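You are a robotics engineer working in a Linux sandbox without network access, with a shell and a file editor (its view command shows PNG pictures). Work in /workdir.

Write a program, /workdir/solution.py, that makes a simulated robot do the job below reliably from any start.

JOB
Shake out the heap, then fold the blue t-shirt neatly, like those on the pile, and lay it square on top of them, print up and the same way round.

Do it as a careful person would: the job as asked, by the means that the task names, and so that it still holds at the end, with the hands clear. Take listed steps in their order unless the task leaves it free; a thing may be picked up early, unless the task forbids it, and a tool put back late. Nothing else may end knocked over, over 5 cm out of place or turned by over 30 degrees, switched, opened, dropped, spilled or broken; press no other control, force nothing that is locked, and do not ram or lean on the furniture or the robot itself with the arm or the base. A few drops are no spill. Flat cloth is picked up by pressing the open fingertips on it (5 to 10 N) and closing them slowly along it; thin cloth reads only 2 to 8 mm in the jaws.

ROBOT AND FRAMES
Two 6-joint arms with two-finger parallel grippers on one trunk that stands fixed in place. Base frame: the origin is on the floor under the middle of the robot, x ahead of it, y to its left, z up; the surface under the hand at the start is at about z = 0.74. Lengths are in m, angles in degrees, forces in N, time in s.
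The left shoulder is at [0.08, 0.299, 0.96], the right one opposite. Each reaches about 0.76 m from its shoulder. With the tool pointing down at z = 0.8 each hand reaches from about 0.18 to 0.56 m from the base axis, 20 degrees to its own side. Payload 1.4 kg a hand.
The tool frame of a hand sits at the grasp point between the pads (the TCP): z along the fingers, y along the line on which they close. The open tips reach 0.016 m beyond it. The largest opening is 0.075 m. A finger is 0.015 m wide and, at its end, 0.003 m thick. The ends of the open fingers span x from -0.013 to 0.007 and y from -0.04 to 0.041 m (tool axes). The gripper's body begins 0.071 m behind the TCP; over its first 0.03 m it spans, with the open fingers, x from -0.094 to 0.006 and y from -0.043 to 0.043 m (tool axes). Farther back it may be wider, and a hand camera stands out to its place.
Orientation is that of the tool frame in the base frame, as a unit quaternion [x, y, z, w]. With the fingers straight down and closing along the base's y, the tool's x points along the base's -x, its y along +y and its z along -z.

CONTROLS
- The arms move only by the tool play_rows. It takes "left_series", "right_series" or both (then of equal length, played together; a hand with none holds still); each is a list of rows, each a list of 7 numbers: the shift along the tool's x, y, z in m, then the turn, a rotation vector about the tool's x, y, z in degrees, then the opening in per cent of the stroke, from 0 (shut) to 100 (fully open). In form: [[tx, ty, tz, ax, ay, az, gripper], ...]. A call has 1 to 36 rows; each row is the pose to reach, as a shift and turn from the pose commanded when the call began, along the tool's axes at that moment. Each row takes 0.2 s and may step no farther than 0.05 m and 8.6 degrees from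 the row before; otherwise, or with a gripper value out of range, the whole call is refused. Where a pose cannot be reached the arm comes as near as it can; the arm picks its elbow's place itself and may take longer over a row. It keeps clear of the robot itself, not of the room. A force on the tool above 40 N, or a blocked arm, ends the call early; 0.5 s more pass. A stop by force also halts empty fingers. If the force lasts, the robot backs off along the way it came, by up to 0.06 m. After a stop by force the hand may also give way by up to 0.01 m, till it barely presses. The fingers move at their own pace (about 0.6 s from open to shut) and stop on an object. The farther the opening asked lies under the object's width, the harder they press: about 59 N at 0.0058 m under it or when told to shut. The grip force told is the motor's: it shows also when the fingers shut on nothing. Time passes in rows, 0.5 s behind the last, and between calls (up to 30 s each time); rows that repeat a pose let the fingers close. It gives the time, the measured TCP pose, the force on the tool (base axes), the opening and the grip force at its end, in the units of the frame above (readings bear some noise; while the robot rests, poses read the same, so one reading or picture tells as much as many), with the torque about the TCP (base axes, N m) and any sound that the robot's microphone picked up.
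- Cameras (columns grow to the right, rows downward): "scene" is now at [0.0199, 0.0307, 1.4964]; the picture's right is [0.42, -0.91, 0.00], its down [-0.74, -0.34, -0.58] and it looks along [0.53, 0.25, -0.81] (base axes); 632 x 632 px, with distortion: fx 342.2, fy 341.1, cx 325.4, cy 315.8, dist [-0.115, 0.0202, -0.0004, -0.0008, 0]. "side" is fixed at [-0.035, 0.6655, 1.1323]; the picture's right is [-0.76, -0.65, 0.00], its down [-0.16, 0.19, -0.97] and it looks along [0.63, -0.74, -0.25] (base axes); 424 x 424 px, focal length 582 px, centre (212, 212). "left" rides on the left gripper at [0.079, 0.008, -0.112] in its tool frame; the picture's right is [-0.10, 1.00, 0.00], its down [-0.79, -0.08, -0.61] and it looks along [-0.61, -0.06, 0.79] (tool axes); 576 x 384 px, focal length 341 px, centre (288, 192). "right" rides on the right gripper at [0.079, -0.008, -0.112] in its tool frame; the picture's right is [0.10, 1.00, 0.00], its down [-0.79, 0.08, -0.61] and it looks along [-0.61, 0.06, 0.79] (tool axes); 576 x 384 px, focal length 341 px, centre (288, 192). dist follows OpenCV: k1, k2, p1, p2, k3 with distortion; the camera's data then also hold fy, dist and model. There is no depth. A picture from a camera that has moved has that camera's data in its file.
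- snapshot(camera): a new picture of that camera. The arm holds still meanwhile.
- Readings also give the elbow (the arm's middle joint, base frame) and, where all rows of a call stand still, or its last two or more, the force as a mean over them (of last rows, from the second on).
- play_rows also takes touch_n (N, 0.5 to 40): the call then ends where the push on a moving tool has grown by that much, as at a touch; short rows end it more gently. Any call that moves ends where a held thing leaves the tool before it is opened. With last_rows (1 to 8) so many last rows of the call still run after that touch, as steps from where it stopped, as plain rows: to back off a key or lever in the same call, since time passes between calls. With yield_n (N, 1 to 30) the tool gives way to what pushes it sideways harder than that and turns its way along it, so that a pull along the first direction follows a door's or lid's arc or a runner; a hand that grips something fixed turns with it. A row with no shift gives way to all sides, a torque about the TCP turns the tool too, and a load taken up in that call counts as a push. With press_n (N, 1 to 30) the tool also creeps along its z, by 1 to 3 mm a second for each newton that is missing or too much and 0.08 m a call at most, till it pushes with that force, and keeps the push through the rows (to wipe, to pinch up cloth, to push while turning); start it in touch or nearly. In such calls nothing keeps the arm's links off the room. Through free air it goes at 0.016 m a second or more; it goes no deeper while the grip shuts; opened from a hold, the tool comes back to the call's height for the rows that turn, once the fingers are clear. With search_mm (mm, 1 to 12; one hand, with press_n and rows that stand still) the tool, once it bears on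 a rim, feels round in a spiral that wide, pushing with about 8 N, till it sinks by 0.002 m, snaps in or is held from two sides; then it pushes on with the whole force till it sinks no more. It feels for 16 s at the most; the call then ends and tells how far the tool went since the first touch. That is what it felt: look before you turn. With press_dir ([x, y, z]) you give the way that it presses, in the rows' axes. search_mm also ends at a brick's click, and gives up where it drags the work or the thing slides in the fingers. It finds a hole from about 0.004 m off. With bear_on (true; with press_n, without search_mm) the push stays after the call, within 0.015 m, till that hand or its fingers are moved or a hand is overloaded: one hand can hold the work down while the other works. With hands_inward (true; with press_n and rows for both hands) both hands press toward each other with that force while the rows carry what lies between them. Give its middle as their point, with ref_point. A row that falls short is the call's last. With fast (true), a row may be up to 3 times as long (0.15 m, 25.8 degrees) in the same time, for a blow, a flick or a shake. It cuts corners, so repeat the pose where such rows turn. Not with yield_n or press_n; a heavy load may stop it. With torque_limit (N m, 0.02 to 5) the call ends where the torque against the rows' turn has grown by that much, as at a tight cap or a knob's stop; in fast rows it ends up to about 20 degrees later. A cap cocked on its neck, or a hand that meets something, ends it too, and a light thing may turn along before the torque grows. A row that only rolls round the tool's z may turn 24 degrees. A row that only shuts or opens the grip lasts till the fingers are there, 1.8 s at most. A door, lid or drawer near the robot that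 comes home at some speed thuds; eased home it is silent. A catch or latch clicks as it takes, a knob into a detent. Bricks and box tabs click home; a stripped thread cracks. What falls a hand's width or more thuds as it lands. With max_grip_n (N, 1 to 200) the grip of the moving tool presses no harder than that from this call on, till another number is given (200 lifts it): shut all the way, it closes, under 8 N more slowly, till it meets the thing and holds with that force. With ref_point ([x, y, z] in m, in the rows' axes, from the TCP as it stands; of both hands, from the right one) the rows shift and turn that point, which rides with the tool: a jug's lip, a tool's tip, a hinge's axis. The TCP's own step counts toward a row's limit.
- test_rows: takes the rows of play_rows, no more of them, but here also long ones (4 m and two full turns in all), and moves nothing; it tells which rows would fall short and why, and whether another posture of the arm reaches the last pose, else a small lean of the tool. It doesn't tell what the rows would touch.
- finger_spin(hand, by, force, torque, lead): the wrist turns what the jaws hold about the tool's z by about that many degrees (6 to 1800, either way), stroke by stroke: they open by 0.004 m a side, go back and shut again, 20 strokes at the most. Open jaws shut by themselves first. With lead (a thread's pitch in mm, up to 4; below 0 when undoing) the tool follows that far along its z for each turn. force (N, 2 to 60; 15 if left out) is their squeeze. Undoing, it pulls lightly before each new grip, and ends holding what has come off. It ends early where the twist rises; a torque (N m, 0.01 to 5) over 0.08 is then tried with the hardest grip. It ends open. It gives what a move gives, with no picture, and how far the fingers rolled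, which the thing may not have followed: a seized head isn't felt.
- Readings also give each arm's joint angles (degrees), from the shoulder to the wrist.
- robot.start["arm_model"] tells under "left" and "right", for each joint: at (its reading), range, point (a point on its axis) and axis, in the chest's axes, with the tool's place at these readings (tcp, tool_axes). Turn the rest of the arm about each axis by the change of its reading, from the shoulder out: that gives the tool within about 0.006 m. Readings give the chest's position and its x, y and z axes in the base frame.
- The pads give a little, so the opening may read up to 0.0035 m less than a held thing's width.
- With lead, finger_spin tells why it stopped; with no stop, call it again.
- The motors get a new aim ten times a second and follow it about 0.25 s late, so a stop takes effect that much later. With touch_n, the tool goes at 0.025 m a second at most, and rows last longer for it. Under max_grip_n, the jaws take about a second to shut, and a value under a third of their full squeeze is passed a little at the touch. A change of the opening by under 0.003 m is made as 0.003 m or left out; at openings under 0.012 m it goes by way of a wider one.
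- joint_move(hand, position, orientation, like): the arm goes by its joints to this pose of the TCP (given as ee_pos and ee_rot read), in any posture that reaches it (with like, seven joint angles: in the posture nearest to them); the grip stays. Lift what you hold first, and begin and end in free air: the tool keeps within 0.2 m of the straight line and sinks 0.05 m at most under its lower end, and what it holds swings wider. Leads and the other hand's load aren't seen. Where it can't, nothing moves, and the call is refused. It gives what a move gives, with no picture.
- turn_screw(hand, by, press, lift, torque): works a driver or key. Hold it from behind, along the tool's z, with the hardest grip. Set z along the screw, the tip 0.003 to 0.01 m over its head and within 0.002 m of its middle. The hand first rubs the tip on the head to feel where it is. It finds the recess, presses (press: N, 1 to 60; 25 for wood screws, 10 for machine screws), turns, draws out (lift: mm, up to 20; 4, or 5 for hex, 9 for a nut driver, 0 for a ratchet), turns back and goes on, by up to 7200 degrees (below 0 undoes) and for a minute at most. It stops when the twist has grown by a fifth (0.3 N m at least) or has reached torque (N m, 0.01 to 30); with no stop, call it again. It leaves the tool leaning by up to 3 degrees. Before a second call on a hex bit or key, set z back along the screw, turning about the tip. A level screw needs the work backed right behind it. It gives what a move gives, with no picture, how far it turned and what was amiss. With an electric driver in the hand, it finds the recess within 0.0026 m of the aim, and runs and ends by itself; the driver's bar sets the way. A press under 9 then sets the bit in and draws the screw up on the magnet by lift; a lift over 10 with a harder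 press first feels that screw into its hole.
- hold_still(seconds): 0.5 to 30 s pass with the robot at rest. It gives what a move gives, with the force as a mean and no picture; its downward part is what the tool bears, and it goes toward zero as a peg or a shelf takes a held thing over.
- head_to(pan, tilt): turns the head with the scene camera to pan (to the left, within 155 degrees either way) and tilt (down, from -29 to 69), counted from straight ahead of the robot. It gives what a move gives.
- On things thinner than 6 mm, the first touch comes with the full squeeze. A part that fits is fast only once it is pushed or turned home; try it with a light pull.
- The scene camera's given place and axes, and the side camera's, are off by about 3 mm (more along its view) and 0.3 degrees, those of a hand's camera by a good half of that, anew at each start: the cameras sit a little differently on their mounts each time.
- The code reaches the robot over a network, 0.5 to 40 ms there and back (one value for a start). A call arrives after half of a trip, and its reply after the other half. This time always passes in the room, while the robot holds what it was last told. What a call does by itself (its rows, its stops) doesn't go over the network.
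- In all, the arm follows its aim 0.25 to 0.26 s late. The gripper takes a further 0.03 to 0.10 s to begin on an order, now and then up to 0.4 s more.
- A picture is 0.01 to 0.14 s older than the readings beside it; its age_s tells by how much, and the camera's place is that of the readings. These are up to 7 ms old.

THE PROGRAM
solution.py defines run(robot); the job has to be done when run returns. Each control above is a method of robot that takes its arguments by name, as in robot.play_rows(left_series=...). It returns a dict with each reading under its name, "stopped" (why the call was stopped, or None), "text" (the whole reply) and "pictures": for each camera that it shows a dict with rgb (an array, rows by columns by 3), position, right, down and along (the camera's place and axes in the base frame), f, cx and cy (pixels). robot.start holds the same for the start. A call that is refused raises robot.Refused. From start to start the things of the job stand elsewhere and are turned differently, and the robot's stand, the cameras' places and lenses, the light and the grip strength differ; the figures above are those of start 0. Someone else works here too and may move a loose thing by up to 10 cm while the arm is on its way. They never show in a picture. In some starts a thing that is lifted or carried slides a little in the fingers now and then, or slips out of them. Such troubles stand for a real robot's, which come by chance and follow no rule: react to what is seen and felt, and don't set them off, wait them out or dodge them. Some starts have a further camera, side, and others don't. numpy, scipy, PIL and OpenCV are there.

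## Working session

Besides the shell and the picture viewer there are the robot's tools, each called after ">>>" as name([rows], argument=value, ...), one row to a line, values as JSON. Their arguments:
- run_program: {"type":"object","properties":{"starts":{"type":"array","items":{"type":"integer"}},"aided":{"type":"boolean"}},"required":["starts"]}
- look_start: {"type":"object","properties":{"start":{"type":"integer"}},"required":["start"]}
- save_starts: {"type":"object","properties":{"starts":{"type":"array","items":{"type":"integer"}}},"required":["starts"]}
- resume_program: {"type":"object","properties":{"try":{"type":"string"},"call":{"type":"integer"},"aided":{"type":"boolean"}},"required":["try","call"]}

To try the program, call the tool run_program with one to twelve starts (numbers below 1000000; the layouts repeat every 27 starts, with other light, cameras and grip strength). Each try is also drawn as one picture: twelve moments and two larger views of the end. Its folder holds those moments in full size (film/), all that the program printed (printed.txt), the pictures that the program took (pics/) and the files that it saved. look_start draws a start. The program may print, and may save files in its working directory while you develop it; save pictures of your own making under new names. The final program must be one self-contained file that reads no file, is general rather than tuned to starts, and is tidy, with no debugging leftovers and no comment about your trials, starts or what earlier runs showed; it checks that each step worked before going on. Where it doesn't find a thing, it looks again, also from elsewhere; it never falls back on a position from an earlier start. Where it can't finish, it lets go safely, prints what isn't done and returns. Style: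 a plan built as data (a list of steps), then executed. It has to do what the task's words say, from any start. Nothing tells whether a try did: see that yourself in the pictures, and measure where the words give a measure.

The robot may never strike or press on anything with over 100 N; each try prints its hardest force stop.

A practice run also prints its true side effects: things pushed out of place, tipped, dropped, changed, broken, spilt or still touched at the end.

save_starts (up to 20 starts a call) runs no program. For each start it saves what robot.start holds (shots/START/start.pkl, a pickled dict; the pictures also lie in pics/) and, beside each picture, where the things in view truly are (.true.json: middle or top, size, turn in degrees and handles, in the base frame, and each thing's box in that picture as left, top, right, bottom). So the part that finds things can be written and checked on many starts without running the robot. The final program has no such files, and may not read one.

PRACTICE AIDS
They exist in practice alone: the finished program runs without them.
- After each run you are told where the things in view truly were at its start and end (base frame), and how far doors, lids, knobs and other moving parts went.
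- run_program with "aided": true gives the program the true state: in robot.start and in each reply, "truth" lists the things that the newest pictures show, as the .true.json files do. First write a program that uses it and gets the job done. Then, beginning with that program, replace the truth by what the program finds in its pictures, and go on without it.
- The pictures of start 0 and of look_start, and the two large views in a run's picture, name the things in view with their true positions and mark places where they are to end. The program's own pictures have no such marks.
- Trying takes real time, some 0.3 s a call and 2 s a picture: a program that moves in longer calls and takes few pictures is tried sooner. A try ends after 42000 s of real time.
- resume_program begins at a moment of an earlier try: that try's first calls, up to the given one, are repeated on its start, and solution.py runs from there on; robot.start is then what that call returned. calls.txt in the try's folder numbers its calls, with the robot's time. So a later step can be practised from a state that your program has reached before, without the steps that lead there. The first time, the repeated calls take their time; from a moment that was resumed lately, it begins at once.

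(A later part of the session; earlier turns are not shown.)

```bash
cd /workdir && cat dev/p2_see.py
```

```text
# ---------------------------------------------------------------- seeing

CELL, CORNER, CELLS = 0.002, np.array([0.1, -0.7]), (500, 750)
GRID = CORNER + CELL * np.stack(np.indices(CELLS), axis=-1)


def project(camera, points):
    """Pixel columns and rows of points in the base frame."""
    ray = np.asarray(points, float) - camera["position"]
    depth = np.maximum(ray @ camera["along"], 1e-3)
    x, y = ray @ camera["right"] / depth, ray @ camera["down"] / depth
    k1, k2, p1, p2, k3 = camera.get("dist", np.zeros(5))
    r2 = np.minimum(x * x + y * y, 4.0)
    scale = 1 + r2 * (k1 + r2 * (k2 + r2 * k3))
    x, y = x * scale + 2 * p1 * x * y + p2 * (r2 + 2 * x * x), y * scale + p1 * (r2 + 2 * y * y) + 2 * p2 * x * y
    return np.stack([camera["f"] * x + camera["cx"], camera.get("fy", camera["f"]) * y + camera["cy"]], axis=-1)


def sample(camera, points):
    pixels = project(camera, points).astype(np.float32)
    picture = cv2.GaussianBlur(np.ascontiguousarray(camera["rgb"]).astype(np.float32), (0, 0), 0.6)
    return cv2.remap(picture, pixels[..., 0], pixels[..., 1], cv2.INTER_LINEAR)


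def white_balance(camera):
    """Gains that give the green table top its standard colour."""
    colours = sample(camera, np.dstack([GRID, np.full(CELLS, TABLE)])[100:340:4, 250:600:4]).reshape(-1, 3)
    greens = colours[(colours[:, 1] > colours[:, 0]) & (colours[:, 1] > 1.05 * colours[:, 2])]
    return np.array([120.0, 148.0, 118.0]) / np.median(greens, axis=0) if len(greens) > 200 else np.ones(3)


def colours_at(camera, points):
    """Masks of blue cloth, yellow print, white and green table top over a sheet of points."""
    r, g, b = np.moveaxis(sample(camera, points) * white_balance(camera), -1, 0)
    green = (g > 1.1 * r) & (g > 1.06 * b) & (g > 35)
    return {"blue": (b > 1.04 * g) & (b > 1.28 * r) & (b > 22),
            "yellow": (r > 1.5 * b) & (g > 1.45 * b) & (r > 0.82 * g) & (r > 80),
            "white": (g < 1.1 * r) & (np.minimum(np.minimum(r, g), b) > 105),
            "green": green}


def from_above(camera, z):
    return colours_at(camera, np.dstack([GRID, np.full(CELLS, z)]))


def disc(radius):
    size = 2 * round(radius / CELL) + 1
    return cv2.getStructuringElement(cv2.MORPH_ELLIPSE, (size, size))


def morph(mask, operation, radius):
    return cv2.morphologyEx(mask.astype(np.uint8), operation, disc(radius)) > 0


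def area(mask):
    return mask.sum() * CELL**2


def patches(mask, least=0.002):
    """The connected parts of a mask with at least this area, largest first, their holes filled."""
    labels, count = ndimage.label(mask)
    sizes = np.bincount(labels.ravel(), minlength=count + 1)[1:] * CELL**2
    return [ndimage.binary_fill_holes(labels == k + 1) for k in np.argsort(-sizes) if sizes[k] >= least]


def hull(mask):
    filled = np.zeros(CELLS, np.uint8)
    cv2.fillConvexPoly(filled, cv2.convexHull(cv2.findNonZero(mask.astype(np.uint8))), 1)
    return filled > 0


class Shape:
    """A region of the table as seen from above."""

    def __init__(self, mask):
        self.mask, self.points, self.area = mask, GRID[mask], area(mask)
        inside, outside = (cv2.distanceTransform(m.astype(np.uint8), cv2.DIST_L2, 5) for m in (mask, ~mask))
        self.field = CELL * np.where(mask, inside - 0.5, 0.5 - outside)
        contours = cv2.findContours(mask.astype(np.uint8), cv2.RETR_EXTERNAL, cv2.CHAIN_APPROX_NONE)[0]
        self.outline = CORNER + CELL * max(contours, key=len)[:, 0, ::-1]  # has the region on its left

    def depth(self, points):
        """How far inside the region points lie; below zero outside."""
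        cells = (np.asarray(points) - CORNER) / CELL
        return ndimage.map_coordinates(self.field, cells.reshape(-1, 2).T, order=1, mode="nearest").reshape(cells.shape[:-1])

    def tip_at(self, point, radius=0.042):
        """A place to pinch, just inside the outline at a point."""
        return self.points[np.linalg.norm(self.points - point, axis=1) < radius].mean(axis=0)

    def tip_near(self, point):
        return self.tip_at(self.outline[np.argmin(np.linalg.norm(self.outline - point, axis=1))])

    def tip_toward(self, angle):
        return self.tip_at(self.points[np.argmax(self.points @ unit(angle))])

    def sleeves(self, pinched):
        """Cuff corners, known by the armpit's notch beside them, as (place on the outline, side), best first."""
        cover = cv2.filter2D(self.mask.astype(np.float32), -1, disc(0.032) / disc(0.032).sum())
        bulge = 0.52 - cover[tuple(np.round((self.outline - CORNER) / CELL).astype(int).T)]
        clear = np.ones(len(bulge), bool)
        for point in pinched:
            clear &= np.linalg.norm(self.outline - point, axis=1) > 0.085
        corners = np.flatnonzero((bulge == ndimage.maximum_filter1d(bulge, 25, mode="wrap")) & (bulge > 0.07) & clear)
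        found = []
        for k in corners:
            near = (k + np.arange(-90, 91)) % len(bulge)
            apart = np.linalg.norm(self.outline[near] - self.outline[k], axis=1)
            notch = (0.01 - bulge[near]).clip(0, 0.16) * clear[near] * np.exp(-((apart - 0.11) / 0.05) ** 2)
            found.append((min(bulge[k], 0.2) * notch.max(), int(k), 1 if np.argmax(notch) < 90 else -1))
        return [(k, side) for score, k, side in sorted(found, reverse=True) if score > 0.009]

    def shoulder_line(self, cuff, side):
        """The outline from a cuff over the collar to the other cuff, or None if it does not show."""
        line = np.roll(self.outline, -cuff, axis=0)
        line = line if side > 0 else line[::-1]
        apart = np.linalg.norm(line - line[0], axis=1)
        falling = np.flatnonzero((apart < np.maximum.accumulate(apart) - 0.025) & (np.arange(len(line)) > 60))
        line = line[:np.argmax(apart[:falling[0]]) + 1]
        own = to_local(line[0], heading(line[-1] - line[0]), line) * [1, -side]
        span, (along, bulge) = own[-1, 0], own[np.argmax(own[:, 1])]
        return line if 0.44 < span < 0.56 and 0.08 < bulge < 0.17 and 0.3 < along / span < 0.7 else None

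    def box(self, near_angle):
        """Middle, heading and size of the rectangle that fits best, turned about like near_angle."""
        angles = near_angle + np.arange(-45, 45, 0.5)
        spans = [np.percentile(to_local(0, angle, self.outline), [4, 96], axis=0) for angle in angles]
        gaps = [np.abs(to_local(0, angle, self.outline)[:, None] - span).min(axis=(1, 2)).clip(max=0.01).mean()
                for angle, span in zip(angles, spans)]
        best = int(np.argmin(gaps))
        return to_base(0, angles[best], spans[best].mean(axis=0)), angles[best], spans[best][1] - spans[best][0] + CELL


def cloth_in(colours, free):
    """Blue cloth together with its print."""
    large_white = morph(morph(colours["white"], cv2.MORPH_OPEN, 0.022), cv2.MORPH_DILATE, 0.02)
    ink = colours["yellow"] | (colours["white"] & free & ~large_white)
    return morph(colours["blue"] | (morph(colours["blue"] | ink, cv2.MORPH_CLOSE, 0.008) & morph(ink, cv2.MORPH_DILATE, 0.008)),
                 cv2.MORPH_OPEN, 0.003)


def hanging(camera, left, right):
    """For cloth that hangs between two points: by how much it is longer than their span, and whether it shows print."""
    share, drop = np.meshgrid(np.linspace(0, 1, 161), np.arange(-0.05, 0.35, 0.003))
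    colours = colours_at(camera, left + share[..., None] * (right - left) - drop[..., None] * [0, 0, 1])
    span, sag = distance(left, right), drop[np.argmax((colours["blue"] | colours["yellow"])[:, 80]), 0]
    cloth = morph(colours["blue"], cv2.MORPH_OPEN, 0.002)
    ink = (ndimage.binary_fill_holes(cloth) & ~cloth | colours["yellow"]) & (np.abs(share - 0.5) < 0.25) & (drop > sag + 0.015)
    log("  ink", ink.sum())  # DEV
    return math.hypot(span, 2 * max(sag, 0)) - span, ink.sum() > 60


class Table:
    """The table top, the pile on it and the free room beside the pile."""

    def __init__(self, camera):
        colours = from_above(camera, TABLE)
        greens = patches(morph(colours["green"], cv2.MORPH_OPEN, 0.004), 0.1)
        if not greens:
            raise Trouble("the table is not in sight")
        self.top = hull(greens[0])
        self.top_depth = Shape(self.top).depth
        self.pile = self.find_pile(camera)
        taken = morph(self.top & colours["white"], cv2.MORPH_OPEN, 0.003)
        cloth = morph(cloth_in(colours, False) & self.top, cv2.MORPH_DILATE, 0.006)
        open_top = morph((colours["green"] | cloth) & self.top & ~taken, cv2.MORPH_OPEN, 0.004)
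        self.board = np.all(np.abs(to_local(*self.pile, GRID) + [0.008, 0]) < BOARD / 2 + 0.004, axis=-1)
        behind_pile = np.all(np.abs(to_local(*self.pile, GRID)) < BOARD / 2 + 0.07, axis=-1) & ~colours["green"]
        self.taken = self.board | (behind_pile & hull(self.pile_seen(cloth)))
        self.free = Shape(patches(open_top | self.taken, 0.1)[0] & ~self.taken)

    def pile_seen(self, cloth):
        return min(patches(cloth, 0.015), key=lambda patch: np.linalg.norm(GRID[patch].mean(axis=0) - self.pile[0]))

    def find_pile(self, camera):
        """Middle and collar heading of the stack of blue cloth that has a white board round it."""
        colours, found = from_above(camera, PILE_TOP - 0.021), []
        for patch in patches(cloth_in(colours, False) & morph(self.top, cv2.MORPH_DILATE, 0.03), 0.03):
            rim = morph(patch, cv2.MORPH_DILATE, 0.02) & ~patch
            sun = colours["yellow"] & patch
            if colours["white"][rim].mean() > 0.2 and area(sun) > 0.002:
                shape = Shape(patch)
                middle, angle, size = shape.box(heading(shape.points.mean(axis=0) - GRID[sun].mean(axis=0)))
                if np.all(np.abs(size - FOLDED) < 0.04):
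                    found.append((middle + 0.002 * unit(angle), angle))
        if not found:
            raise Trouble("the pile is not in sight")
        return found[0]

    def shirt(self, camera, z=TABLE + 0.004):
        """The loose shirt, and whether it shows its print."""
        colours = from_above(camera, z)
        room = morph(self.top, cv2.MORPH_DILATE, 0.03) & ~morph(self.taken, cv2.MORPH_DILATE, 0.004)
        parts = patches(cloth_in(colours, self.free.field > 0.012) & room, 0.008)
        parts = [part for part in parts if self.top[part].mean() > 0.5]
        if not parts:
            raise Trouble("the shirt is not in sight")
        shirt = Shape(parts[0])
        shirt.face_up = area(colours["yellow"] & shirt.mask) > 0.0004 or area(colours["white"] & (shirt.field > 0.006)) > 0.0015
        return shirt


class Template:
    """A stretch of outline that has the cloth on its left."""

    def __init__(self, corners):
        corners = np.array(corners, float)
        points, normals = [], []
        for a, b in zip(corners, corners[1:]):
            count = max(2, round(np.linalg.norm(b - a) / 0.012))
            points += [a + (b - a) * (k + 0.5) / count for k in range(count)]
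            normals += [unit(heading(b - a) + 90)] * count
        self.points, self.inward = np.array(points), np.array(normals)

    def misfit(self, shape, placings):
        """The mean gap, each at most 0.015 m, between outline and template for rows of (x, y, angle)."""
        turn, gap = np.radians(placings[:, 2:]), 0.0
        for offset in (-0.006, 0.006):
            x, y = (self.points + offset * self.inward).T
            placed = np.stack([x * np.cos(turn) - y * np.sin(turn), x * np.sin(turn) + y * np.cos(turn)], axis=-1)
            gap = gap + np.abs(shape.depth(placings[:, None, :2] + placed) - offset) / 2
        return np.minimum(gap, 0.015).mean(axis=1)

    def fit(self, shape, near_angle):
        """Misfit and placing of the best match that is turned about like near_angle."""
        def placings(middles, angles):
            return np.vstack([np.column_stack([middles - to_base(0, angle, pivot), np.full(len(middles), angle)]) for angle in angles])

        pivot, found = self.points.mean(axis=0), []
        middles = GRID[::6, ::6][shape.field[::6, ::6] > 0.02]
        trials = placings(middles, near_angle + np.arange(-36, 37, 6.0))
        for best in trials[np.argsort(self.misfit(shape, trials))[:4]]:
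            for size in (1.0, 1.0, 0.5, 0.5, 0.25, 0.25, 0.12):
                trials = placings(to_base(best[:2], best[2], pivot) + 0.005 * size * (np.array(list(np.ndindex(3, 3))) - 1),
                                  best[2] + 2.5 * size * np.array([-1, 0, 1]))
                scores = self.misfit(shape, trials)
                best = trials[np.argmin(scores)]
            found.append((float(scores.min()), Placing(best[:2], best[2])))
        return min(found, key=lambda match: match[0])


class Placing:
    """Where the shirt's own coordinates (down from the collar, out to one side) lie on the table."""

    def __init__(self, origin, angle, side=1):
        self.origin, self.angle, self.side = np.array(origin), float(angle), float(side)

    def at(self, points):
        return to_base(self.origin, self.angle, np.asarray(points) * [1, self.side])

    def own(self, points):
        return to_local(self.origin, self.angle, points) * [1, self.side]


BACK_NECK, COLLAR, SEAM = (0.02, 0.0), (0.0, 0.057), (0.04, 0.152)
CUFF_TOP, CUFF_LOW, ARMPIT, HEM = (0.125, 0.262), (0.21, 0.2), (0.195, 0.17), (0.47, 0.17)
LENGTH, HALF_WIDTH = HEM
BODY = Template([(0.3, -HALF_WIDTH), (LENGTH, -HALF_WIDTH), HEM, (0.3, HALF_WIDTH)])
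HALF_OUTLINE = [HEM, ARMPIT, CUFF_LOW, CUFF_TOP, SEAM, COLLAR, BACK_NECK]
WHOLE = Template(HALF_OUTLINE + [(down, -out) for down, out in HALF_OUTLINE[-2::-1]] + [HEM])
```

```bash
cd /workdir && cat dev/p3_job.py | head -330
```

```text
# ---------------------------------------------------------------- the job

PARK = {"left": np.array([0.17, 0.55, 0.965, 60, 5, 0]), "right": np.array([0.17, -0.55, 0.965, -60, 5, 0])}
HALF_FOLDED, INSET = 0.106, 0.018
# Rows of the swing that lays the shirt out: place along the shirt, height, and share of the hands' turn.
FLING = [(0.34, 0.54, 0), (0.22, 0.53, 0), (0.1, 0.53, 0), (0.1, 0.515, 0), (0.1, 0.43, 0.03), (0.165, 0.33, 0.16), (0.24, 0.26, 0.3),
         (0.3, 0.2, 0.44), (0.35, 0.145, 0.58), (0.39, 0.095, 0.72), (0.42, 0.055, 0.85), (0.44, 0.028, 0.95), (0.452, 0.012, 1)]
# Waypoints of the near crease while the shirt is draped: place across the strip, height, and bank of the hands.
DRAPE = [(-0.03, 0.35, 60), (0.04, 0.255, 50), (0.125, 0.17, 45), (0.04, 0.135, 35), (-0.04, 0.06, 25), (-0.09, 0.012, 20)]
TUNE = {"open": 50}


def roomiest(table, side, angles, on_table, in_reach):
    """The placing that best keeps some points on the free table top and others within a hand's reach."""
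    x, y, angle = (a.ravel() for a in np.meshgrid(np.arange(0.22, 0.6, 0.008), np.arange(-0.24, 0.56, 0.008), angles))
    cos, sin = np.cos(np.radians(angle)), np.sin(np.radians(angle))

    def placed(point):
        return np.stack([x + point[0] * cos - side * point[1] * sin, y + point[0] * sin + side * point[1] * cos], axis=-1)

    margins = [table.free.depth(placed(point)) for point in on_table]
    for hand, point, reach in in_reach:
        margins += [reach - np.linalg.norm(placed(point) - SHOULDER[hand][:2], axis=1), placed(point)[:, 0] - 0.24]
    best = int(np.argmin(np.exp(-np.array(margins).clip(-0.3) / 0.012).sum(axis=0)))
    log("  station", x[best], y[best], angle[best], np.array(margins)[:, best])  # DEV
    return Placing((x[best], y[best]), angle[best], side)


class Job:
    def __init__(self, robot):
        self.robot, self.arms = robot, Arms(robot)
        self.table = self.spreading = self.flat = self.strip = self.shirt = self.hem_toward = self.placing = None
        self.let_go_at = []

    # ------------------------------------------------------------ looking

    def picture(self, tag=""):
        reply = self.robot.snapshot(camera="scene")
        log_look(reply, tag)  # DEV
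        return reply["pictures"]["scene"]

    def park(self):
        arms = self.arms
        hands = [hand for hand in HANDS if distance(arms.pose[hand][:3], PARK[hand][:3]) > 0.02]
        if hands:
            arms.play({hand: [(arms.shifted(hand, up=max(0, 0.88 - arms.pose[hand][2])), None), (PARK[hand], 50)]
                       for hand in hands}, speed=0.55)
        for hand in sorted(arms.unsure):
            arms.anchor(hand)

    def survey(self):
        """Finds table and pile, and chooses where to spread the shirt and where to fold it."""
        self.park()
        for pan, tilt in ((3, 55), (-15, 52), (15, 50), (0, 45)):
            self.robot.head_to(pan=pan, tilt=tilt)
            try:
                return self.lay_out(Table(self.picture("survey")))
            except Trouble as trouble:
                missing = trouble
        raise missing

    def lay_out(self, table):
        self.table, self.arms.pile = table, table.pile
        self.spreading = roomiest(
            table, -1, np.arange(70, 135, 3.0),
            [(0, -0.02), (0.54, -0.02), (-0.02, 0.2), (0.57, 0.2), (0.06, 0.39), (0.47, 0.39), (0.6, 0.14)],
            [("right", (0, 0), PINCH_REACH), ("left", (0.54, 0), PINCH_REACH), ("left", (0.14, 0.33), PINCH_REACH),
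             ("left", (0.42, 0.33), PINCH_REACH), ("right", (0.1, 0.27), PINCH_REACH), ("right", (0, 0.4), 0.78)])
        self.flat = roomiest(
            table, 1, np.arange(-110, -55, 2.0),
            [(0.04, -0.152), (0.14, -0.22), (LENGTH, -HALF_WIDTH), (LENGTH, 0), HEM, CUFF_TOP, CUFF_LOW],
            [("left", (0.14, 0.2), PINCH_REACH), ("right", (0.45, 0.15), PINCH_REACH), ("left", (0.45, 0.086), PINCH_REACH),
             ("right", (0.04, -0.12), 0.69), ("left", (0.44, 0.12), 0.73), ("right", (0.04, -0.086), 0.69)])
        self.strip = roomiest(
            table, 1, np.arange(-112, -75, 2.0),
            [(down, out) for down in (0, LENGTH / 2, LENGTH) for out in (-HALF_FOLDED, HALF_FOLDED)],
            [("right", (0.24, 0.086), 0.63), ("left", (0.24, -0.086), 0.58)])
        log("  pile", table.pile)  # DEV

    def clear_view(self, tag=""):
        """Takes the hands out of the way and looks for the shirt, and whether the pile is where it was."""
        self.park()
        camera = self.picture(tag)
        try:
            if distance(self.table.find_pile(camera)[0], self.table.pile[0]) > 0.015:
                self.lay_out(Table(camera))
        except Trouble:
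            pass
        try:
            self.shirt = self.table.shirt(camera)
        except Trouble:
            self.survey()
            self.shirt = self.table.shirt(self.picture(tag))
        return self.shirt

    # ------------------------------------------------------------ holding cloth

    def spot(self, hand, target):
        """The place nearest to a target where a hand can pinch the shirt."""
        shirt = self.shirt
        points = shirt.points[(shirt.field[shirt.mask] > 0.016) & (self.table.top_depth(shirt.points) > 0.016)]
        too_far = np.linalg.norm(points - SHOULDER[hand][:2], axis=1) > PINCH_REACH + 0.01
        return points[np.argmin(np.linalg.norm(points - target, axis=1) + too_far)]

    def grips(self, points, leans=None):
        """Poses in which the hands can pinch at these points, or None."""
        wishes = {}
        for hand, point in points.items():
            away = point - SHOULDER[hand][:2]
            far = max(0.0, np.linalg.norm(away) - 0.42)
            wishes[hand] = facing(hand, point - (0.004 + 0.04 * far) * unit(heading(away)), TABLE - 0.012 - 0.06 * far)
            if leans:
                wishes[hand][3:5] = leans[hand]
        poses, gap = self.arms.resolved(wishes)
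        log("  grips", points, poses, round(gap, 3))  # DEV
        in_reach = all(distance(poses[hand][:2], wishes[hand][:2]) < 0.02 for hand in poses)
        return poses if in_reach and gap > 0.015 and min(map(self.table.top_depth, points.values())) > 0.012 else None

    def pinch(self, points, leans=None, opening=50):
        """Presses the open fingertips on the cloth and closes them along it; a hand that misses tries farther in."""
        def at(hand, z):
            return np.array([*poses[hand][:2], z, *poses[hand][3:]])

        arms, middle = self.arms, self.shirt.points.mean(axis=0)
        for attempt in range(3):
            poses = self.grips(points, leans)
            if poses is None:
                raise Trouble("the cloth is out of reach")
            if attempt == 0:
                arms.play({hand: [(at(hand, 0.85), opening)] for hand in poses}, speed=0.5)
            arms.play({hand: [(at(hand, z), opening + 20 * attempt) for z in (0.81, 0.77, 0.75, 0.737, poses[hand][2] - 0.005 * attempt)]
                       + [(None, None), (None, 0)] for hand in poses})
            points = {hand: point + 0.012 * unit(heading(middle - point)) for hand, point in points.items() if not arms.holds(hand)}
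            if not points:
                return
            log("  MISS", list(points))  # DEV
        raise Trouble("the fingers catch no cloth")

    def check_hold(self, hands):
        for hand in hands:
            if not self.arms.holds(hand):
                raise Trouble(f"the {hand} hand has lost the cloth")

    def release(self, hands, press=0.0):
        """Opens the fingers, smoothing the pinched cloth out if they press on it, and draws them off it."""
        arms = self.arms
        self.let_go_at = [arms.position(hand)[:2] for hand in hands]
        arms.play({hand: [(arms.shifted(hand, up=-press), None), (None, 50), (arms.shifted(hand, back=0.025), None),
                          (arms.shifted(hand, up=0.025, back=0.045), None)] for hand in hands})

    def shake(self, hands):
        arms = self.arms
        arms.play({hand: [(arms.shifted(hand, up=-0.09), None), (arms.pose[hand], None)] * 2 + [(None, None)] for hand in hands}, speed=0.65)
        self.check_hold(hands)

    def carry(self, stages, speed):
        self.arms.play({hand: [(stage[hand], None) for stage in stages] for hand in stages[0]}, speed=speed)

    def lay_line(self):
        """Lifts the shirt with the left hand, shakes it and lays it down at full length, the held point to the right."""
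        def over(along, z, tilt):
            return {"left": facing("left", self.spreading.at((along, 0.14)), z, tilt)}

        lift = max(0.0, 0.87 - self.arms.pose["left"][2])
        self.carry([{"left": self.arms.shifted("left", up=lift)}, over(0.46, 1.36, 80)], speed=0.5)
        self.shake(["left"])
        self.carry([over(0.58, 1.33, 80), over(0.01, 0.765, 10)], speed=0.33)
        self.release(["left"])
        self.hem_toward = None

    def across(self, span, out=0.22, z=1.2, tilt=70):
        start = max(0.0, (0.5 - span) / 2)
        return {hand: facing(hand, self.spreading.at((along, out)), z, tilt) for hand, along in zip(HANDS, (start + span, start))}

    def hold_up(self, ends):
        """Lifts the shirt by two ends and pulls it taut; returns the span, and whether its print faces the robot."""
        arms = self.arms
        self.pinch(ends)
        span = min(0.5, distance(*(arms.position(hand) for hand in HANDS)) - 0.01)
        self.carry([{hand: arms.shifted(hand, up=0.1) for hand in HANDS}, self.across(span)], speed=0.4)
        for _ in range(4):
            self.check_hold(HANDS)
            slack, shows_print = hanging(self.picture("held"), *(arms.position(hand) for hand in HANDS))
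            log("  span %.3f slack %.3f" % (span, slack), shows_print)  # DEV
            if slack < 0.002 or span >= 0.56:
                break
            span = min(0.56, span + float(np.clip(slack, 0.01, 0.12)))
            self.carry([self.across(span)], speed=0.225)
            if slack < 0.02:
                break
        return span, shows_print

    def lay_across(self, span, by_cuffs=False):
        """Shakes the held shirt and draws it over the table toward the robot.

        Held by its cuffs it is let down early, so that the hem stays in reach.
        """
        self.shake(HANDS)
        hang = TABLE + (0.35 if span > 0.45 else 0.43)
        landing = (0.0, TABLE + 0.16, 35) if by_cuffs else (0.07, 0.8, 20)
        self.carry([self.across(span, *row) for row in ((0.44, hang + 0.06, 80), (0.43, hang - 0.02, 75), landing, (0.0, 0.752, 8))], speed=0.3)
        self.release(HANDS)
        self.hem_toward = self.spreading.angle - 90

    def lay_by_hem(self, corners):
        """Lifts the shirt by its hem, shakes it, swings it out and draws it flat over the folding place."""
        def place(down, height, tilt=8, towards=self.flat.angle, yaws=None):
            return {hand: facing(hand, to_base(self.flat.at((down, 0)), towards, (0, side * span / 2)), TABLE + height, tilt,
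                                 yaws and yaws[hand]) for hand, side in zip(HANDS, (1, -1))}

        def swung(down, height, share):
            return {hand: np.append(pose[:3], (first[hand] + share * (last[hand] - first[hand]))[3:])
                    for hand, pose in place(down, height).items()}

        arms = self.arms
        self.pinch(corners)
        across = arms.position("left") - arms.position("right")
        span, towards = np.linalg.norm(across), wrap(heading(across) - 90)
        untwisted = {hand: arms.pose[hand][3] + self.flat.angle - towards for hand in HANDS}
        first, last = arms.resolved(place(*FLING[2][:2], 80))[0], arms.resolved(place(*FLING[-1][:2], yaws=untwisted))[0]
        turning = np.linspace(towards, self.flat.angle, 2 + int(abs(towards - self.flat.angle) / 30))[:-1]
        self.carry([{hand: arms.shifted(hand, up=0.1) for hand in HANDS}] + [place(0.3, 0.54, 70, angle) for angle in turning]
                   + [swung(*FLING[0])], speed=0.4)
        self.shake(HANDS)
        self.carry([swung(*row) for row in FLING[1:]], speed=0.7)
        self.check_hold(HANDS)
        self.release(HANDS, press=0.018)
        self.hem_toward = self.flat.angle

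    # ------------------------------------------------------------ steps

    def shake_out(self):
        """Lifts the heap by its near edge, shakes it and lays it down in a line."""
        shirt = self.clear_view("heap")
        self.pinch({"left": shirt.tip_toward(heading(SHOULDER["left"][:2] / 2 - shirt.points.mean(axis=0)))})
        self.lay_line()

    def spread(self):
        """Lays the shirt out by one end after another till it lies on its back with both corners of its hem open."""
        for _ in range(ROUNDS):
            shirt = self.clear_view("laid")
            if self.hem_grips(shirt):
                return
            cuffs = next(filter(self.grips, self.cuff_grips(shirt)), None)
            if cuffs:
                span, shows_print = self.hold_up(cuffs)
                if not shows_print:
                    self.lay_across(span, by_cuffs=True)
                    continue
                # It would land on its face, so the left hand's cuff has to go over to the right.
                self.arms.play({"right": [(None, 50), (PARK["right"], None)]}, speed=0.55)
            else:
                first = next((point for point in self.first_grips(shirt) if self.grips({"left": point})), None)
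                self.pinch({"left": shirt.tip_at(shirt.points.mean(axis=0), 0.2) if first is None else first})
            self.lay_line()
            shirt = self.clear_view("line")
            ends = {hand: shirt.tip_toward(self.spreading.angle + turn) for hand, turn in zip(HANDS, (0, 180))}
            if distance(*ends.values()) > 0.36:
                self.lay_across(self.hold_up(ends)[0])
        raise Trouble("the shirt does not open")

    def hem_grips(self, shirt):
        """Points in the corners of the hem, or None."""
        if self.hem_toward is None or shirt.area < 0.085 or (self.hem_toward == self.flat.angle and not shirt.face_up):
            return None
        misfit, body = BODY.fit(shirt, self.hem_toward)
        log("  body misfit %.4f area %.3f" % (misfit, shirt.area), body.at((LENGTH, 0)), body.angle, "face up", shirt.face_up)  # DEV
        if misfit > (0.007 if self.hem_toward == self.flat.angle else 0.0047):
            return None
        tips = {hand: shirt.tip_near(body.at((LENGTH, side * HALF_WIDTH))) for hand, side in zip(HANDS, (1, -1))}
        corners = {hand: self.spot(hand, tip) for hand, tip in tips.items()}
        return corners if all(distance(tips[hand], corners[hand]) < 0.02 for hand in HANDS) and self.grips(corners) else None

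    def cuff_grips(self, shirt):
        """Pairs of points at the ends of the two sleeves."""
        pairs = [line[[0, -1]] for line in (shirt.shoulder_line(*sleeve) for sleeve in shirt.sleeves(self.let_go_at)) if line is not None]
        if self.hem_toward is not None and shirt.area > 0.085:
            misfit, body = BODY.fit(shirt, self.hem_toward)
            if misfit < 0.0055:
                pairs.append(body.at([(0.1, 0.33), (0.1, -0.33)]))
        for pair in pairs:
            yield {hand: shirt.tip_near(point) for hand, point in zip(HANDS, sorted(pair, key=lambda point: -point @ unit(65)))}

    def first_grips(self, shirt):
        """Where to take the shirt next: best by a sleeve, else by an end."""
        log("  sleeves", [(shirt.outline[k], side) for k, side in shirt.sleeves(self.let_go_at)], "area %.3f" % shirt.area)  # DEV
        if len(self.let_go_at) != 1:
            yield from (shirt.tip_at(shirt.outline[cuff]) for cuff, _ in shirt.sleeves(self.let_go_at))
            yield shirt.tip_toward(self.spreading.angle - 90)
        yield from (shirt.tip_toward(self.spreading.angle + turn) for turn in (0, -90, 180, 90))

    def lay_flat(self):
        """Lays the shirt out by its hem till it lies flat on its back."""
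        for attempt in range(3):
            corners = self.hem_grips(self.shirt)
            if corners is None:
                break
            self.lay_by_hem(corners)
            shirt = self.clear_view("flat")
            misfit, self.placing = WHOLE.fit(shirt, self.flat.angle)
            log("  flat misfit %.4f area %.3f" % (misfit, shirt.area), self.placing.origin, self.placing.angle, shirt.face_up)  # DEV
            if shirt.face_up and misfit < 0.008 + 0.001 * attempt:
                return
        raise Trouble("the shirt does not lie flat on its back")

    def fold_sides(self):
        """Lifts the shirt along its near crease, so that the near side falls behind, and drapes it over its far side."""
        def place(frame, out, height, bank):
            return {hand: np.array([*frame.at((downs[hand], out)), TABLE + height, frame.angle + 90 - 90 * side, 5, side * bank])
                    for hand, side in zip(HANDS, (1, -1))}

        arms, placing = self.arms, self.placing
        self.pinch({"left": self.spot("left", placing.at((0.03, -HALF_FOLDED))), "right": self.spot("right", placing.at((LENGTH, -HALF_FOLDED)))},
                   {"left": (placing.angle, 5), "right": (placing.angle + 180, 5)}, TUNE["open"])
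        downs = {hand: placing.own(arms.position(hand)[:2])[0] - side * 0.004 for hand, side in zip(HANDS, (1, -1))}
        log("  held at", [placing.own(arms.position(hand)[:2]) for hand in HANDS])  # DEV
        self.carry([place(placing, -0.09, 0.1, 10), place(self.strip, 0.04, 0.41, 65)], speed=0.3)
        self.check_hold(HANDS)
        self.picture("draping")  # DEV
        self.side_look("draping")  # DEV
        self.carry([place(self.strip, *row) for row in DRAPE[:3]], speed=0.2)
        self.picture("draping")  # DEV
        self.side_look("draping")  # DEV
        self.carry([place(self.strip, *row) for row in DRAPE[3:]], speed=0.2)
        self.picture("draping")  # DEV
        self.check_hold(HANDS)
        self.release(HANDS, press=0.008)
```

```bash
cd /workdir && cat dev/p3_job.py | tail -n +331; cat dev/d_resume.py dev/d_tail.py; cat dev/lab.py dev/seq.py dev/grid.py dev/short.sh dev/mock2.py
```

```text
    def lay_on_pile(self):
        """Lifts the strip across its middle, so that the lower half falls behind, and draws it onto the pile."""
        def pair(centre, towards):
            return {hand: to_base(centre, towards, (0, side * half)) for hand, side in zip(HANDS, (1, -1))}

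        def stage(centre, towards, z, lean):
            return {hand: leaning(hand, point, z, lean, towards - 90) for hand, point in pair(centre, towards).items()}

        middle, angle, size = self.clear_view("strip").box(self.strip.angle + 180)
        log("  strip", middle, angle, size)  # DEV
        pile, collar = self.table.pile
        half, hang = max(size[1] / 2 - INSET, 0.08), FOLDED[0] - 0.015
        fold, end = to_base(middle, angle, (size[0] / 2 - FOLDED[0], 0)), to_base(pile, collar, (FOLDED[0] / 2 - hang, 0))
        self.pinch(pair(fold, angle), {"left": (angle - 90, 35), "right": (angle - 72, 25)}, TUNE["open"])
        beyond, high = end + hang * unit(collar), PILE_TOP + hang + 0.04
        self.carry([stage(fold, angle, TABLE + 0.12, 45)]
                   + [stage(fold + share * (beyond - fold), angle + min(1, 1.5 * share) * wrap(collar - angle), high, 65)
                      for share in np.linspace(0, 1, 4)], speed=0.225)
        self.check_hold(HANDS)
        self.picture("hanging")  # DEV
        self.side_look("hanging")  # DEV
        self.carry([stage(beyond + u * (end - beyond), collar, PILE_TOP + 0.02 + (hang - 0.01) * (1 - u**1.5), 65 - 23 * u)
                    for u in np.linspace(0, 1, 7)], speed=0.18)
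        self.picture("placed held")  # DEV
        self.release(HANDS)
        self.park()
        self.picture("final")  # DEV
        self.side_look("final")  # DEV

    def side_look(self, tag):  # DEV
        try: log_look(self.robot.snapshot(camera="side"), tag)  # DEV
        except self.robot.Refused: pass  # DEV

    def let_go(self):
        """Lowers whatever is held onto the table, opens the hands and takes them clear."""
        arms = self.arms
        for _ in range(4):
            try:
                empty = [hand for hand in HANDS if arms.opening[hand] < 10 and not arms.holds(hand)]
                if empty:
                    arms.play({hand: [(None, 50)] for hand in empty})
                holding = [hand for hand in HANDS if arms.holds(hand)]
                if self.spreading and any(arms.pose[hand][2] > 0.82 for hand in holding):
                    self.carry([{hand: facing(hand, self.spreading.at((0.4 if hand == "left" else 0.12, 0.1)), 0.78) for hand in holding}], speed=0.3)
                if holding:
                    self.release(holding)
                self.let_go_at = []
                return self.park()
            except (Trouble, self.robot.Refused):
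                continue


# Each step: what it does, how, and which step to go back to if it fails.
PLAN = [
    ("find the table and the pile", Job.survey, 0),
    ("shake out the heap", Job.shake_out, 1),
    ("spread the shirt", Job.spread, 2),
    ("lay it flat", Job.lay_flat, 2),
    ("fold its sides under", Job.fold_sides, 2),
    ("fold it in half and lay it on the pile", Job.lay_on_pile, 2),
]
ROUNDS, SETBACKS = 8, 6


def run(robot):
    robot = Counting(robot)  # DEV
    job, step, setbacks = Job(robot), 0, 0
    while step < len(PLAN):
        name, action, back_to = PLAN[step]
        log("STEP", name, "t", job.arms.reading["time"])  # DEV
        try:
            action(job)
            step += 1
            if step == 1 and robot.start["time"] > 0: step = resume(job)  # DEV
        except (Trouble, robot.Refused) as trouble:
            log("TROUBLE", trouble)  # DEV
            job.let_go()
            setbacks += 1
            if setbacks > SETBACKS or step > 3:
                print(f"Not done: {name} ({trouble}).")
                return
            step = back_to


def resume(job):
    LOG["limit"] = job.arms.reading["time"] + 60
    job.hem_toward = job.spreading.angle - 90
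    return 2


_run = run
def run(robot):
    try: _run(robot)
    except TimeUp: log("TIME UP")
    except Exception: log(traceback.format_exc()); print("CRASH")
    log("END", LOG["time"])
import sys,time; sys.path.insert(0,'/workdir/dev')
from tops import looks,sheet,rundirs,glob,pickle,os,re
import geo
def load(p):
    cam=geo.load(p); return {a:(np.array(b) if isinstance(b,list) else b) for a,b in cam.items()}
exec(''.join(open('/workdir/dev/'+f).read() for f in ('p0_head.py','p1_arm.py','p2_see.py')))
def log(*a): LAST[:]=a
LAST=[]
np.set_printoptions(precision=3,suppress=True,linewidth=200)
class Canvas:
    def __init__(s,cam,xr=(0.14,0.86),yr=(-0.22,0.62),res=0.0026,z=0.744,text=''):
        s.im=geo.top(cam,xr=xr,yr=yr,res=res,grid=False,z=z); s.xr,s.yr,s.res=xr,yr,res; s.row=14
        if text: s.text(text)
    def px(s,q): q=np.asarray(q); return np.stack([(s.yr[1]-q[...,1])/s.res,(s.xr[1]-q[...,0])/s.res],-1).round().astype(np.int32)
    def line(s,Q,c,closed=False): cv2.polylines(s.im,[s.px(Q)],closed,c,1,cv2.LINE_AA)
    def dot(s,q,c,r=3): cv2.circle(s.im,tuple(map(int,s.px(np.asarray(q)[:2]))),r,c,-1)
    def text(s,t,c=(255,255,0)): cv2.putText(s.im,t,(3,s.row),0,0.45,c,1,cv2.LINE_AA); s.row+=15
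    def truth(s,l):
        t=[t for t in (l['truth'] or []) if t['name']=='blue t-shirt']
        if t:
            for q,c in zip(t[0]['own_corners']+[t[0]['neck']],[(255,0,0),(255,128,0),(0,255,255),(255,255,255),(255,0,255)]): s.dot(q,c)
"""seq.py RUNPREFIX TAGREGEX starts... : one row of top views per start"""
import sys; sys.path.insert(0,'/workdir/dev')
from tops import *
rows=[]
for s in sys.argv[3:]:
    d=f'/workdir/runs/{sys.argv[1]}_start{s}'
    rows.append([tile(d,l,p,0.0036,xr=(0.14,0.8),yr=(-0.2,0.6)) for l,p in looks(d) if re.fullmatch(sys.argv[2],l['tag']) and 'scene' in p])
n=min(9,max(map(len,rows))); blank=np.zeros_like(rows[0][0])
sheet([im for r in rows for im in (r+[blank]*n)[:n]],n)
"""grid.py RUNPREFIX TAGREGEX cols res starts... : all matching top views in a grid"""
import sys; sys.path.insert(0,'/workdir/dev')
from tops import *
ims=[]
for s in sys.argv[5:]:
    d=f'/workdir/runs/{sys.argv[1]}_start{s}'
    ims+=[tile(d,l,p,float(sys.argv[4]),xr=(0.14,0.8),yr=(-0.45 if 'final' in sys.argv[2] else -0.2,0.6)) for l,p in looks(d) if re.fullmatch(sys.argv[2],l['tag']) and 'scene' in p]
sheet(ims,int(sys.argv[3]))
grep -E "TUNE|STEP|TROUBLE|MISS|misfit|span|near edge|strip|packet|STOP|Error|Trace|NOTE" $1/log.txt | grep -v LOOK | cut -c1-${2:-150}
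"""Kinematic stand-in with synthetic pictures: runs every step of the plan."""
import sys,pickle,glob,json,os,numpy as np,cv2,time
from scipy.spatial.transform import Rotation as Rot
sys.path.insert(0,'/workdir/dev')
def loadcam(p):
    cam=json.load(open(p.replace('.png','.json'))); cam={k:(np.array(v) if isinstance(v,list) else v) for k,v in cam.items()}; cam['rgb']=cv2.imread(p)[...,::-1].copy(); return cam
class Mock:
    class Refused(Exception): pass
    def __init__(s,start,pic):
        s.start=pickle.load(open(f'/workdir/shots/{start}/start.pkl','rb')); s.r={k:v for k,v in s.start.items() if k!='pictures'}; s.pic=pic; s.r['stopped']=None; s.r['text']=''
    def play_rows(s,fast=False,**kw):
        n=0
        for h in ('left','right'):
            rows=kw.get(h+'_series')
            if not rows: continue
            assert 1<=len(rows)<=36; n=len(rows); prev=np.zeros(7); k=3 if fast else 1
            for r in rows:
                r=np.array(r); assert np.linalg.norm(r[:3]-prev[:3])<=0.05*k,(r,prev)
                a=np.degrees((Rot.from_rotvec(prev[3:6],degrees=True).inv()*Rot.from_rotvec(r[3:6],degrees=True)).magnitude()); assert a<=8.6*k,(a,r,prev); prev=r
            R=Rot.from_quat(s.r[h+'_ee_rot']); s.r[h+'_ee_pos']=list(np.array(s.r[h+'_ee_pos'])+R.apply(r[:3])); s.r[h+'_ee_rot']=list((R*Rot.from_rotvec(r[3:6],degrees=True)).as_quat())
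            s.r[h+'_gripper_width']=max(0.003,r[6]*0.00075)
        s.r['time']=round(s.r['time']+0.2*n+0.6,1)
        return dict(s.r,pictures={})
    def joint_move(s,hand,position,orientation):
        s.r[hand+'_ee_pos']=position; s.r[hand+'_ee_rot']=orientation; return dict(s.r,pictures={})
    def head_to(s,**kw): return dict(s.r,pictures={})
    def hold_still(s,**kw): return dict(s.r,pictures={})
    def snapshot(s,camera):
        if camera=='side': raise s.Refused()
        return dict(s.r,pictures={camera:loadcam(s.pic)})
if __name__=='__main__':
    src=open('/workdir/solution.py').read()
    os.makedirs('/workdir/tmp/mock',exist_ok=True); os.chdir('/workdir/tmp/mock')
    if os.path.exists('log.txt'): os.remove('log.txt')
    g={}; exec(compile(src,'/workdir/solution.py','exec'),g)
    for d in sorted(glob.glob('/workdir/runs/009_start*'))[int(sys.argv[1]):int(sys.argv[2])]:
        st=int(d.split('start')[-1])%27
        g['LOG']['limit']=1e9
        job=g['Job'](g['Counting'](Mock(st,d+'/pics/005_scene.png')))
        def synth(poly,frame,up=True):
            m=np.zeros(g['CELLS'],np.uint8); P=((frame.at(np.array(poly))-g['CORNER'])/g['CELL'])[:,::-1].round().astype(np.int32); cv2.fillPoly(m,[P],1)
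            sh=g['Shape'](m>0); sh.face_up=up; job.table.shirt=lambda cam,z=0:sh; return sh
        half=[g[k] for k in ('BACK_NECK','COLLAR','SEAM','CUFF_TOP','CUFF_LOW','ARMPIT','HEM')]
        full=half+[(a,-b) for a,b in half[::-1]]
        DEV=[]
        orig=job.arms.resolved
        def spy(w):
            p,gap=orig(w)
            for h in w: DEV.append((h[0],np.linalg.norm((p[h]-w[h])[:3]),np.linalg.norm((p[h]-w[h])[3:]),gap,np.array(w[h]),p[h]))
            return p,gap
        job.arms.resolved=spy
        def step(name,f):
            t=time.process_time(); t0=job.arms.reading['time']; g['log']('STEP',name); DEV.clear()
            try: f(); res='ok'
            except g['Trouble'] as e: res='TROUBLE '+str(e); job.let_go()
            print(st,name,res,'%.0fs cpu%.1f'%(job.arms.reading['time']-t0,time.process_time()-t),'d%.0f a%.0f g%.0f'%(1000*max(d[1] for d in DEV),max(d[2] for d in DEV),1000*min(d[3] for d in DEV)) if DEV else '',end=' | ',flush=True)
            if name in sys.argv[3:]:
                print()
                for d in DEV:
                    if d[1]>0.001 or d[2]>8: print('   ',d[0],d[4].round(2),(d[5]-d[4]).round(3),'%.3f'%d[3])
        step('survey',job.survey)
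        if 'all' in sys.argv:
            step('shake',job.shake_out)
            def rnd():
                job.hold_up({'left':job.spreading.at((0.45,0.33)),'right':job.spreading.at((0.02,0.04))}); job.arms.play({'right': [(None, 50), (g['PARK']['right'], None)]}, speed=0.55); job.lay_line(); job.park(); job.lay_across(job.hold_up({'left':job.spreading.at((0.5,0.14)),'right':job.spreading.at((0.03,0.14))})[0])
            step('round',rnd)
            def hem1():
                job.lay_across(job.hold_up({'left':job.spreading.at((0.45,0.33)),'right':job.spreading.at((0.02,0.04))})[0],True); job.park()
                job.lay_by_hem({'left':job.spreading.at((0.4,0.27)),'right':job.spreading.at((0.1,0.27))}); job.park()
            step('hem1',hem1)
        job.shirt=synth(full,job.flat,True); job.placing=job.flat
        step('sides',job.fold_sides)
        synth([(0,0.106),(0.47,0.106),(0.47,-0.106),(0,-0.106)],job.strip); step('pile',job.lay_on_pile)
        print('strip',job.strip.origin.round(2),job.strip.angle,'pile',job.table.pile[0].round(2),job.table.pile[1])
```

```bash
cd /workdir && ls runs/016_start0 runs/016_start7 pics shots | head -80; cat dev/tops.py dev/geo.py; cat dev/chain.py
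```

```text
pics:

runs/016_start0:
calls.txt
film.png
log.txt
looks.pkl
moves.pkl
printed.txt
solution.py

runs/016_start7:
calls.txt
film.png
log.txt
looks.pkl
moves.pkl
printed.txt
solution.py

shots:
0
1
10
11
12
13
14
15
16
17
18
19
2
20
21
22
23
24
25
26
3
4
5
6
7
8
9
import sys,glob,pickle,os,re
sys.path.insert(0,'/workdir/dev')
from geo import *
def looks(d):
    L=pickle.load(open(d+'/looks.pkl','rb')); P=sorted(p for p in glob.glob(d+'/pics/*.png') if not os.path.basename(p).startswith('000_'))
    return [(l,p) for l,p in zip(L,P[len(P)-len(L):])]
def tile(d,l,p,res=0.0024,xr=(0.14,0.86),yr=(-0.22,0.62),marks=True):
    im=top(load(p),xr=xr,yr=yr,res=res,grid=False,z=0.745)
    px=lambda q:(int((yr[1]-q[1])/res),int((xr[1]-q[0])/res))
    t=[t for t in (l['truth'] or []) if t['name']=='blue t-shirt']
    if t and marks and 'own_corners' in t[0]:
        for q,c in zip(t[0]['own_corners']+[t[0]['neck']],[(255,0,0),(255,128,0),(0,255,255),(255,255,255),(255,0,255)]): cv2.circle(im,px(q),3,c,-1)
    cv2.putText(im,f"{d.split('start')[-1]} #{l['n']} {l['tag']}",(3,14),0,0.5,(255,255,0),1,cv2.LINE_AA)
    return im
def sheet(ims,cols,out='/workdir/tmp/a.jpg'):
    h,w=max(i.shape[0] for i in ims),max(i.shape[1] for i in ims); W=np.zeros((h*((len(ims)+cols-1)//cols),w*cols,3),np.uint8)
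    for j,i in enumerate(ims): W[h*(j//cols):h*(j//cols)+i.shape[0],w*(j%cols):w*(j%cols)+i.shape[1]]=i
    save(out,W)
def rundirs(pat): return sorted(glob.glob('/workdir/runs/'+pat+'*'),key=lambda d:[int(x) for x in re.findall(r'\d+',d)])
if __name__=='__main__':
    res=float(sys.argv[4]) if len(sys.argv)>4 else 0.0028
    ims=[tile(d,l,p,res) for d in rundirs(sys.argv[1]) for l,p in looks(d) if re.fullmatch(sys.argv[2],l['tag']) and 'scene' in p]
    sheet(ims,int(sys.argv[3]))
import numpy as np, cv2, json, pickle
from scipy.spatial.transform import Rotation as Rot
def project(cam, P):
    P=np.asarray(P,float); d=P-np.asarray(cam['position'])
    z=d@np.asarray(cam['along']); x=d@np.asarray(cam['right'])/z; y=d@np.asarray(cam['down'])/z
    if cam.get('dist') is not None:
        k1,k2,p1,p2,k3=cam['dist']; r2=x*x+y*y; r2=np.minimum(r2,4)
        s=1+k1*r2+k2*r2**2+k3*r2**3
        x,y=x*s+2*p1*x*y+p2*(r2+2*x*x), y*s+p1*(r2+2*y*y)+2*p2*x*y
    u=cam['f']*x+cam['cx']; v=cam.get('fy',cam['f'])*y+cam['cy']
    u=np.where(z>0.01,u,-1e4)
    return np.stack([u,v],-1)
def top(cam,z=0.74,xr=(0.1,1.2),yr=(-0.8,0.9),res=0.002,grid=True):
    xs=np.arange(xr[1],xr[0],-res); ys=np.arange(yr[1],yr[0],-res)
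    X,Y=np.meshgrid(xs,ys,indexing='ij')
    uv=project(cam,np.stack([X,Y,np.full_like(X,z)],-1)).astype(np.float32)
    im=cv2.remap(cam['rgb'],uv[...,0],uv[...,1],cv2.INTER_CUBIC)
    if grid:
        for x in np.arange(np.ceil(xr[0]*10)/10,xr[1],0.1):
            r=int(round((xr[1]-x)/res)); cv2.putText(im,f'{x:.1f}',(0,r),0,0.4,(255,0,0))
            for y in np.arange(np.ceil(yr[0]*10)/10,yr[1],0.1):
                c=int(round((yr[1]-y)/res)); cv2.circle(im,(c,r),1,(255,0,0),-1)
        for y in np.arange(np.ceil(yr[0]*10)/10,yr[1],0.1):
            c=int(round((yr[1]-y)/res)); cv2.putText(im,f'{y:.1f}',(c-10,12),0,0.4,(255,0,0))
    return im
def load(path):
    cam=json.load(open(path.replace('.png','.json'))); cam['rgb']=cv2.imread(path)[...,::-1].copy(); return cam
def save(path,im): cv2.imwrite(path,im[...,::-1])
"""2D hanging strip under a lagging hand; rows = (down, height) each 0.2 s"""
import numpy as np
def sim(rows,L=0.45,N=16,drag=1.0,mu=0.8,bend=0.002,tau=0.1,T=None,dt=0.002,floor=lambda x:0*x):
    rows=np.array(rows,float); seg=L/N
    p=np.stack([np.full(N+1,rows[0,0]),rows[0,1]-seg*np.arange(N+1)],1); v=np.zeros_like(p)
    h1=rows[0].copy(); h=rows[0].copy(); out=[]; T=T or 0.2*len(rows)+0.6
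    for k in range(int(T/dt)):
        t=k*dt; tt=(np.floor(t/0.1)+0.5)*0.1/0.2
        c=np.array([np.interp(tt,np.arange(len(rows)),rows[:,i]) for i in (0,1)])
        h1+=(c-h1)*dt/tau; h+=(h1-h)*dt/tau
        v[:,1]-=9.81*dt; v*=1-drag*dt
        q=p+v*dt; q[0]=h; pen=np.maximum(floor(q[:,0])-q[:,1],0); push=np.zeros(N+1)
        for it in range(25):
            for o in (0,1):
                d=q[o+1::2]-q[o:-1:2]; n=np.linalg.norm(d,axis=1,keepdims=True); e=d*(1-seg/n)/2
                q[o:-1:2]+=e; q[o+1::2]-=e; q[0]=h
            pen=np.maximum(floor(q[:,0])-q[:,1],0); q[:,1]+=pen; push+=pen
        m=(q[:-2]+q[2:])/2-q[1:-1]; q[1:-1]+=bend*m; q[:-2]-=bend*m/2; q[2:]-=bend*m/2; q[0]=h
        dx=q[:,0]-p[:,0]; q[:,0]-=np.sign(dx)*np.minimum(abs(dx),mu*push)
        v=(q-p)/dt; p=q
        if k%int(0.1/dt)==0: out.append(p.copy())
    return np.array(out)
def draw(out,xr=(-0.2,0.5),zr=(-0.02,0.55),res=0.0015):
    import cv2
    im=np.full((int((zr[1]-zr[0])/res),int((xr[1]-xr[0])/res),3),255,np.uint8)
    px=lambda P:np.stack([(P[:,0]-xr[0])/res,(zr[1]-P[:,1])/res],1).astype(np.int32)
    cv2.polylines(im,[px(np.array([[0,-1],[0,1.]]))],False,(200,200,200))
    for i,P in enumerate(out): f=i/len(out); cv2.polylines(im,[px(P)],False,(int(255*f),0,int(255*(1-f))),1,cv2.LINE_AA)
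    return im
```

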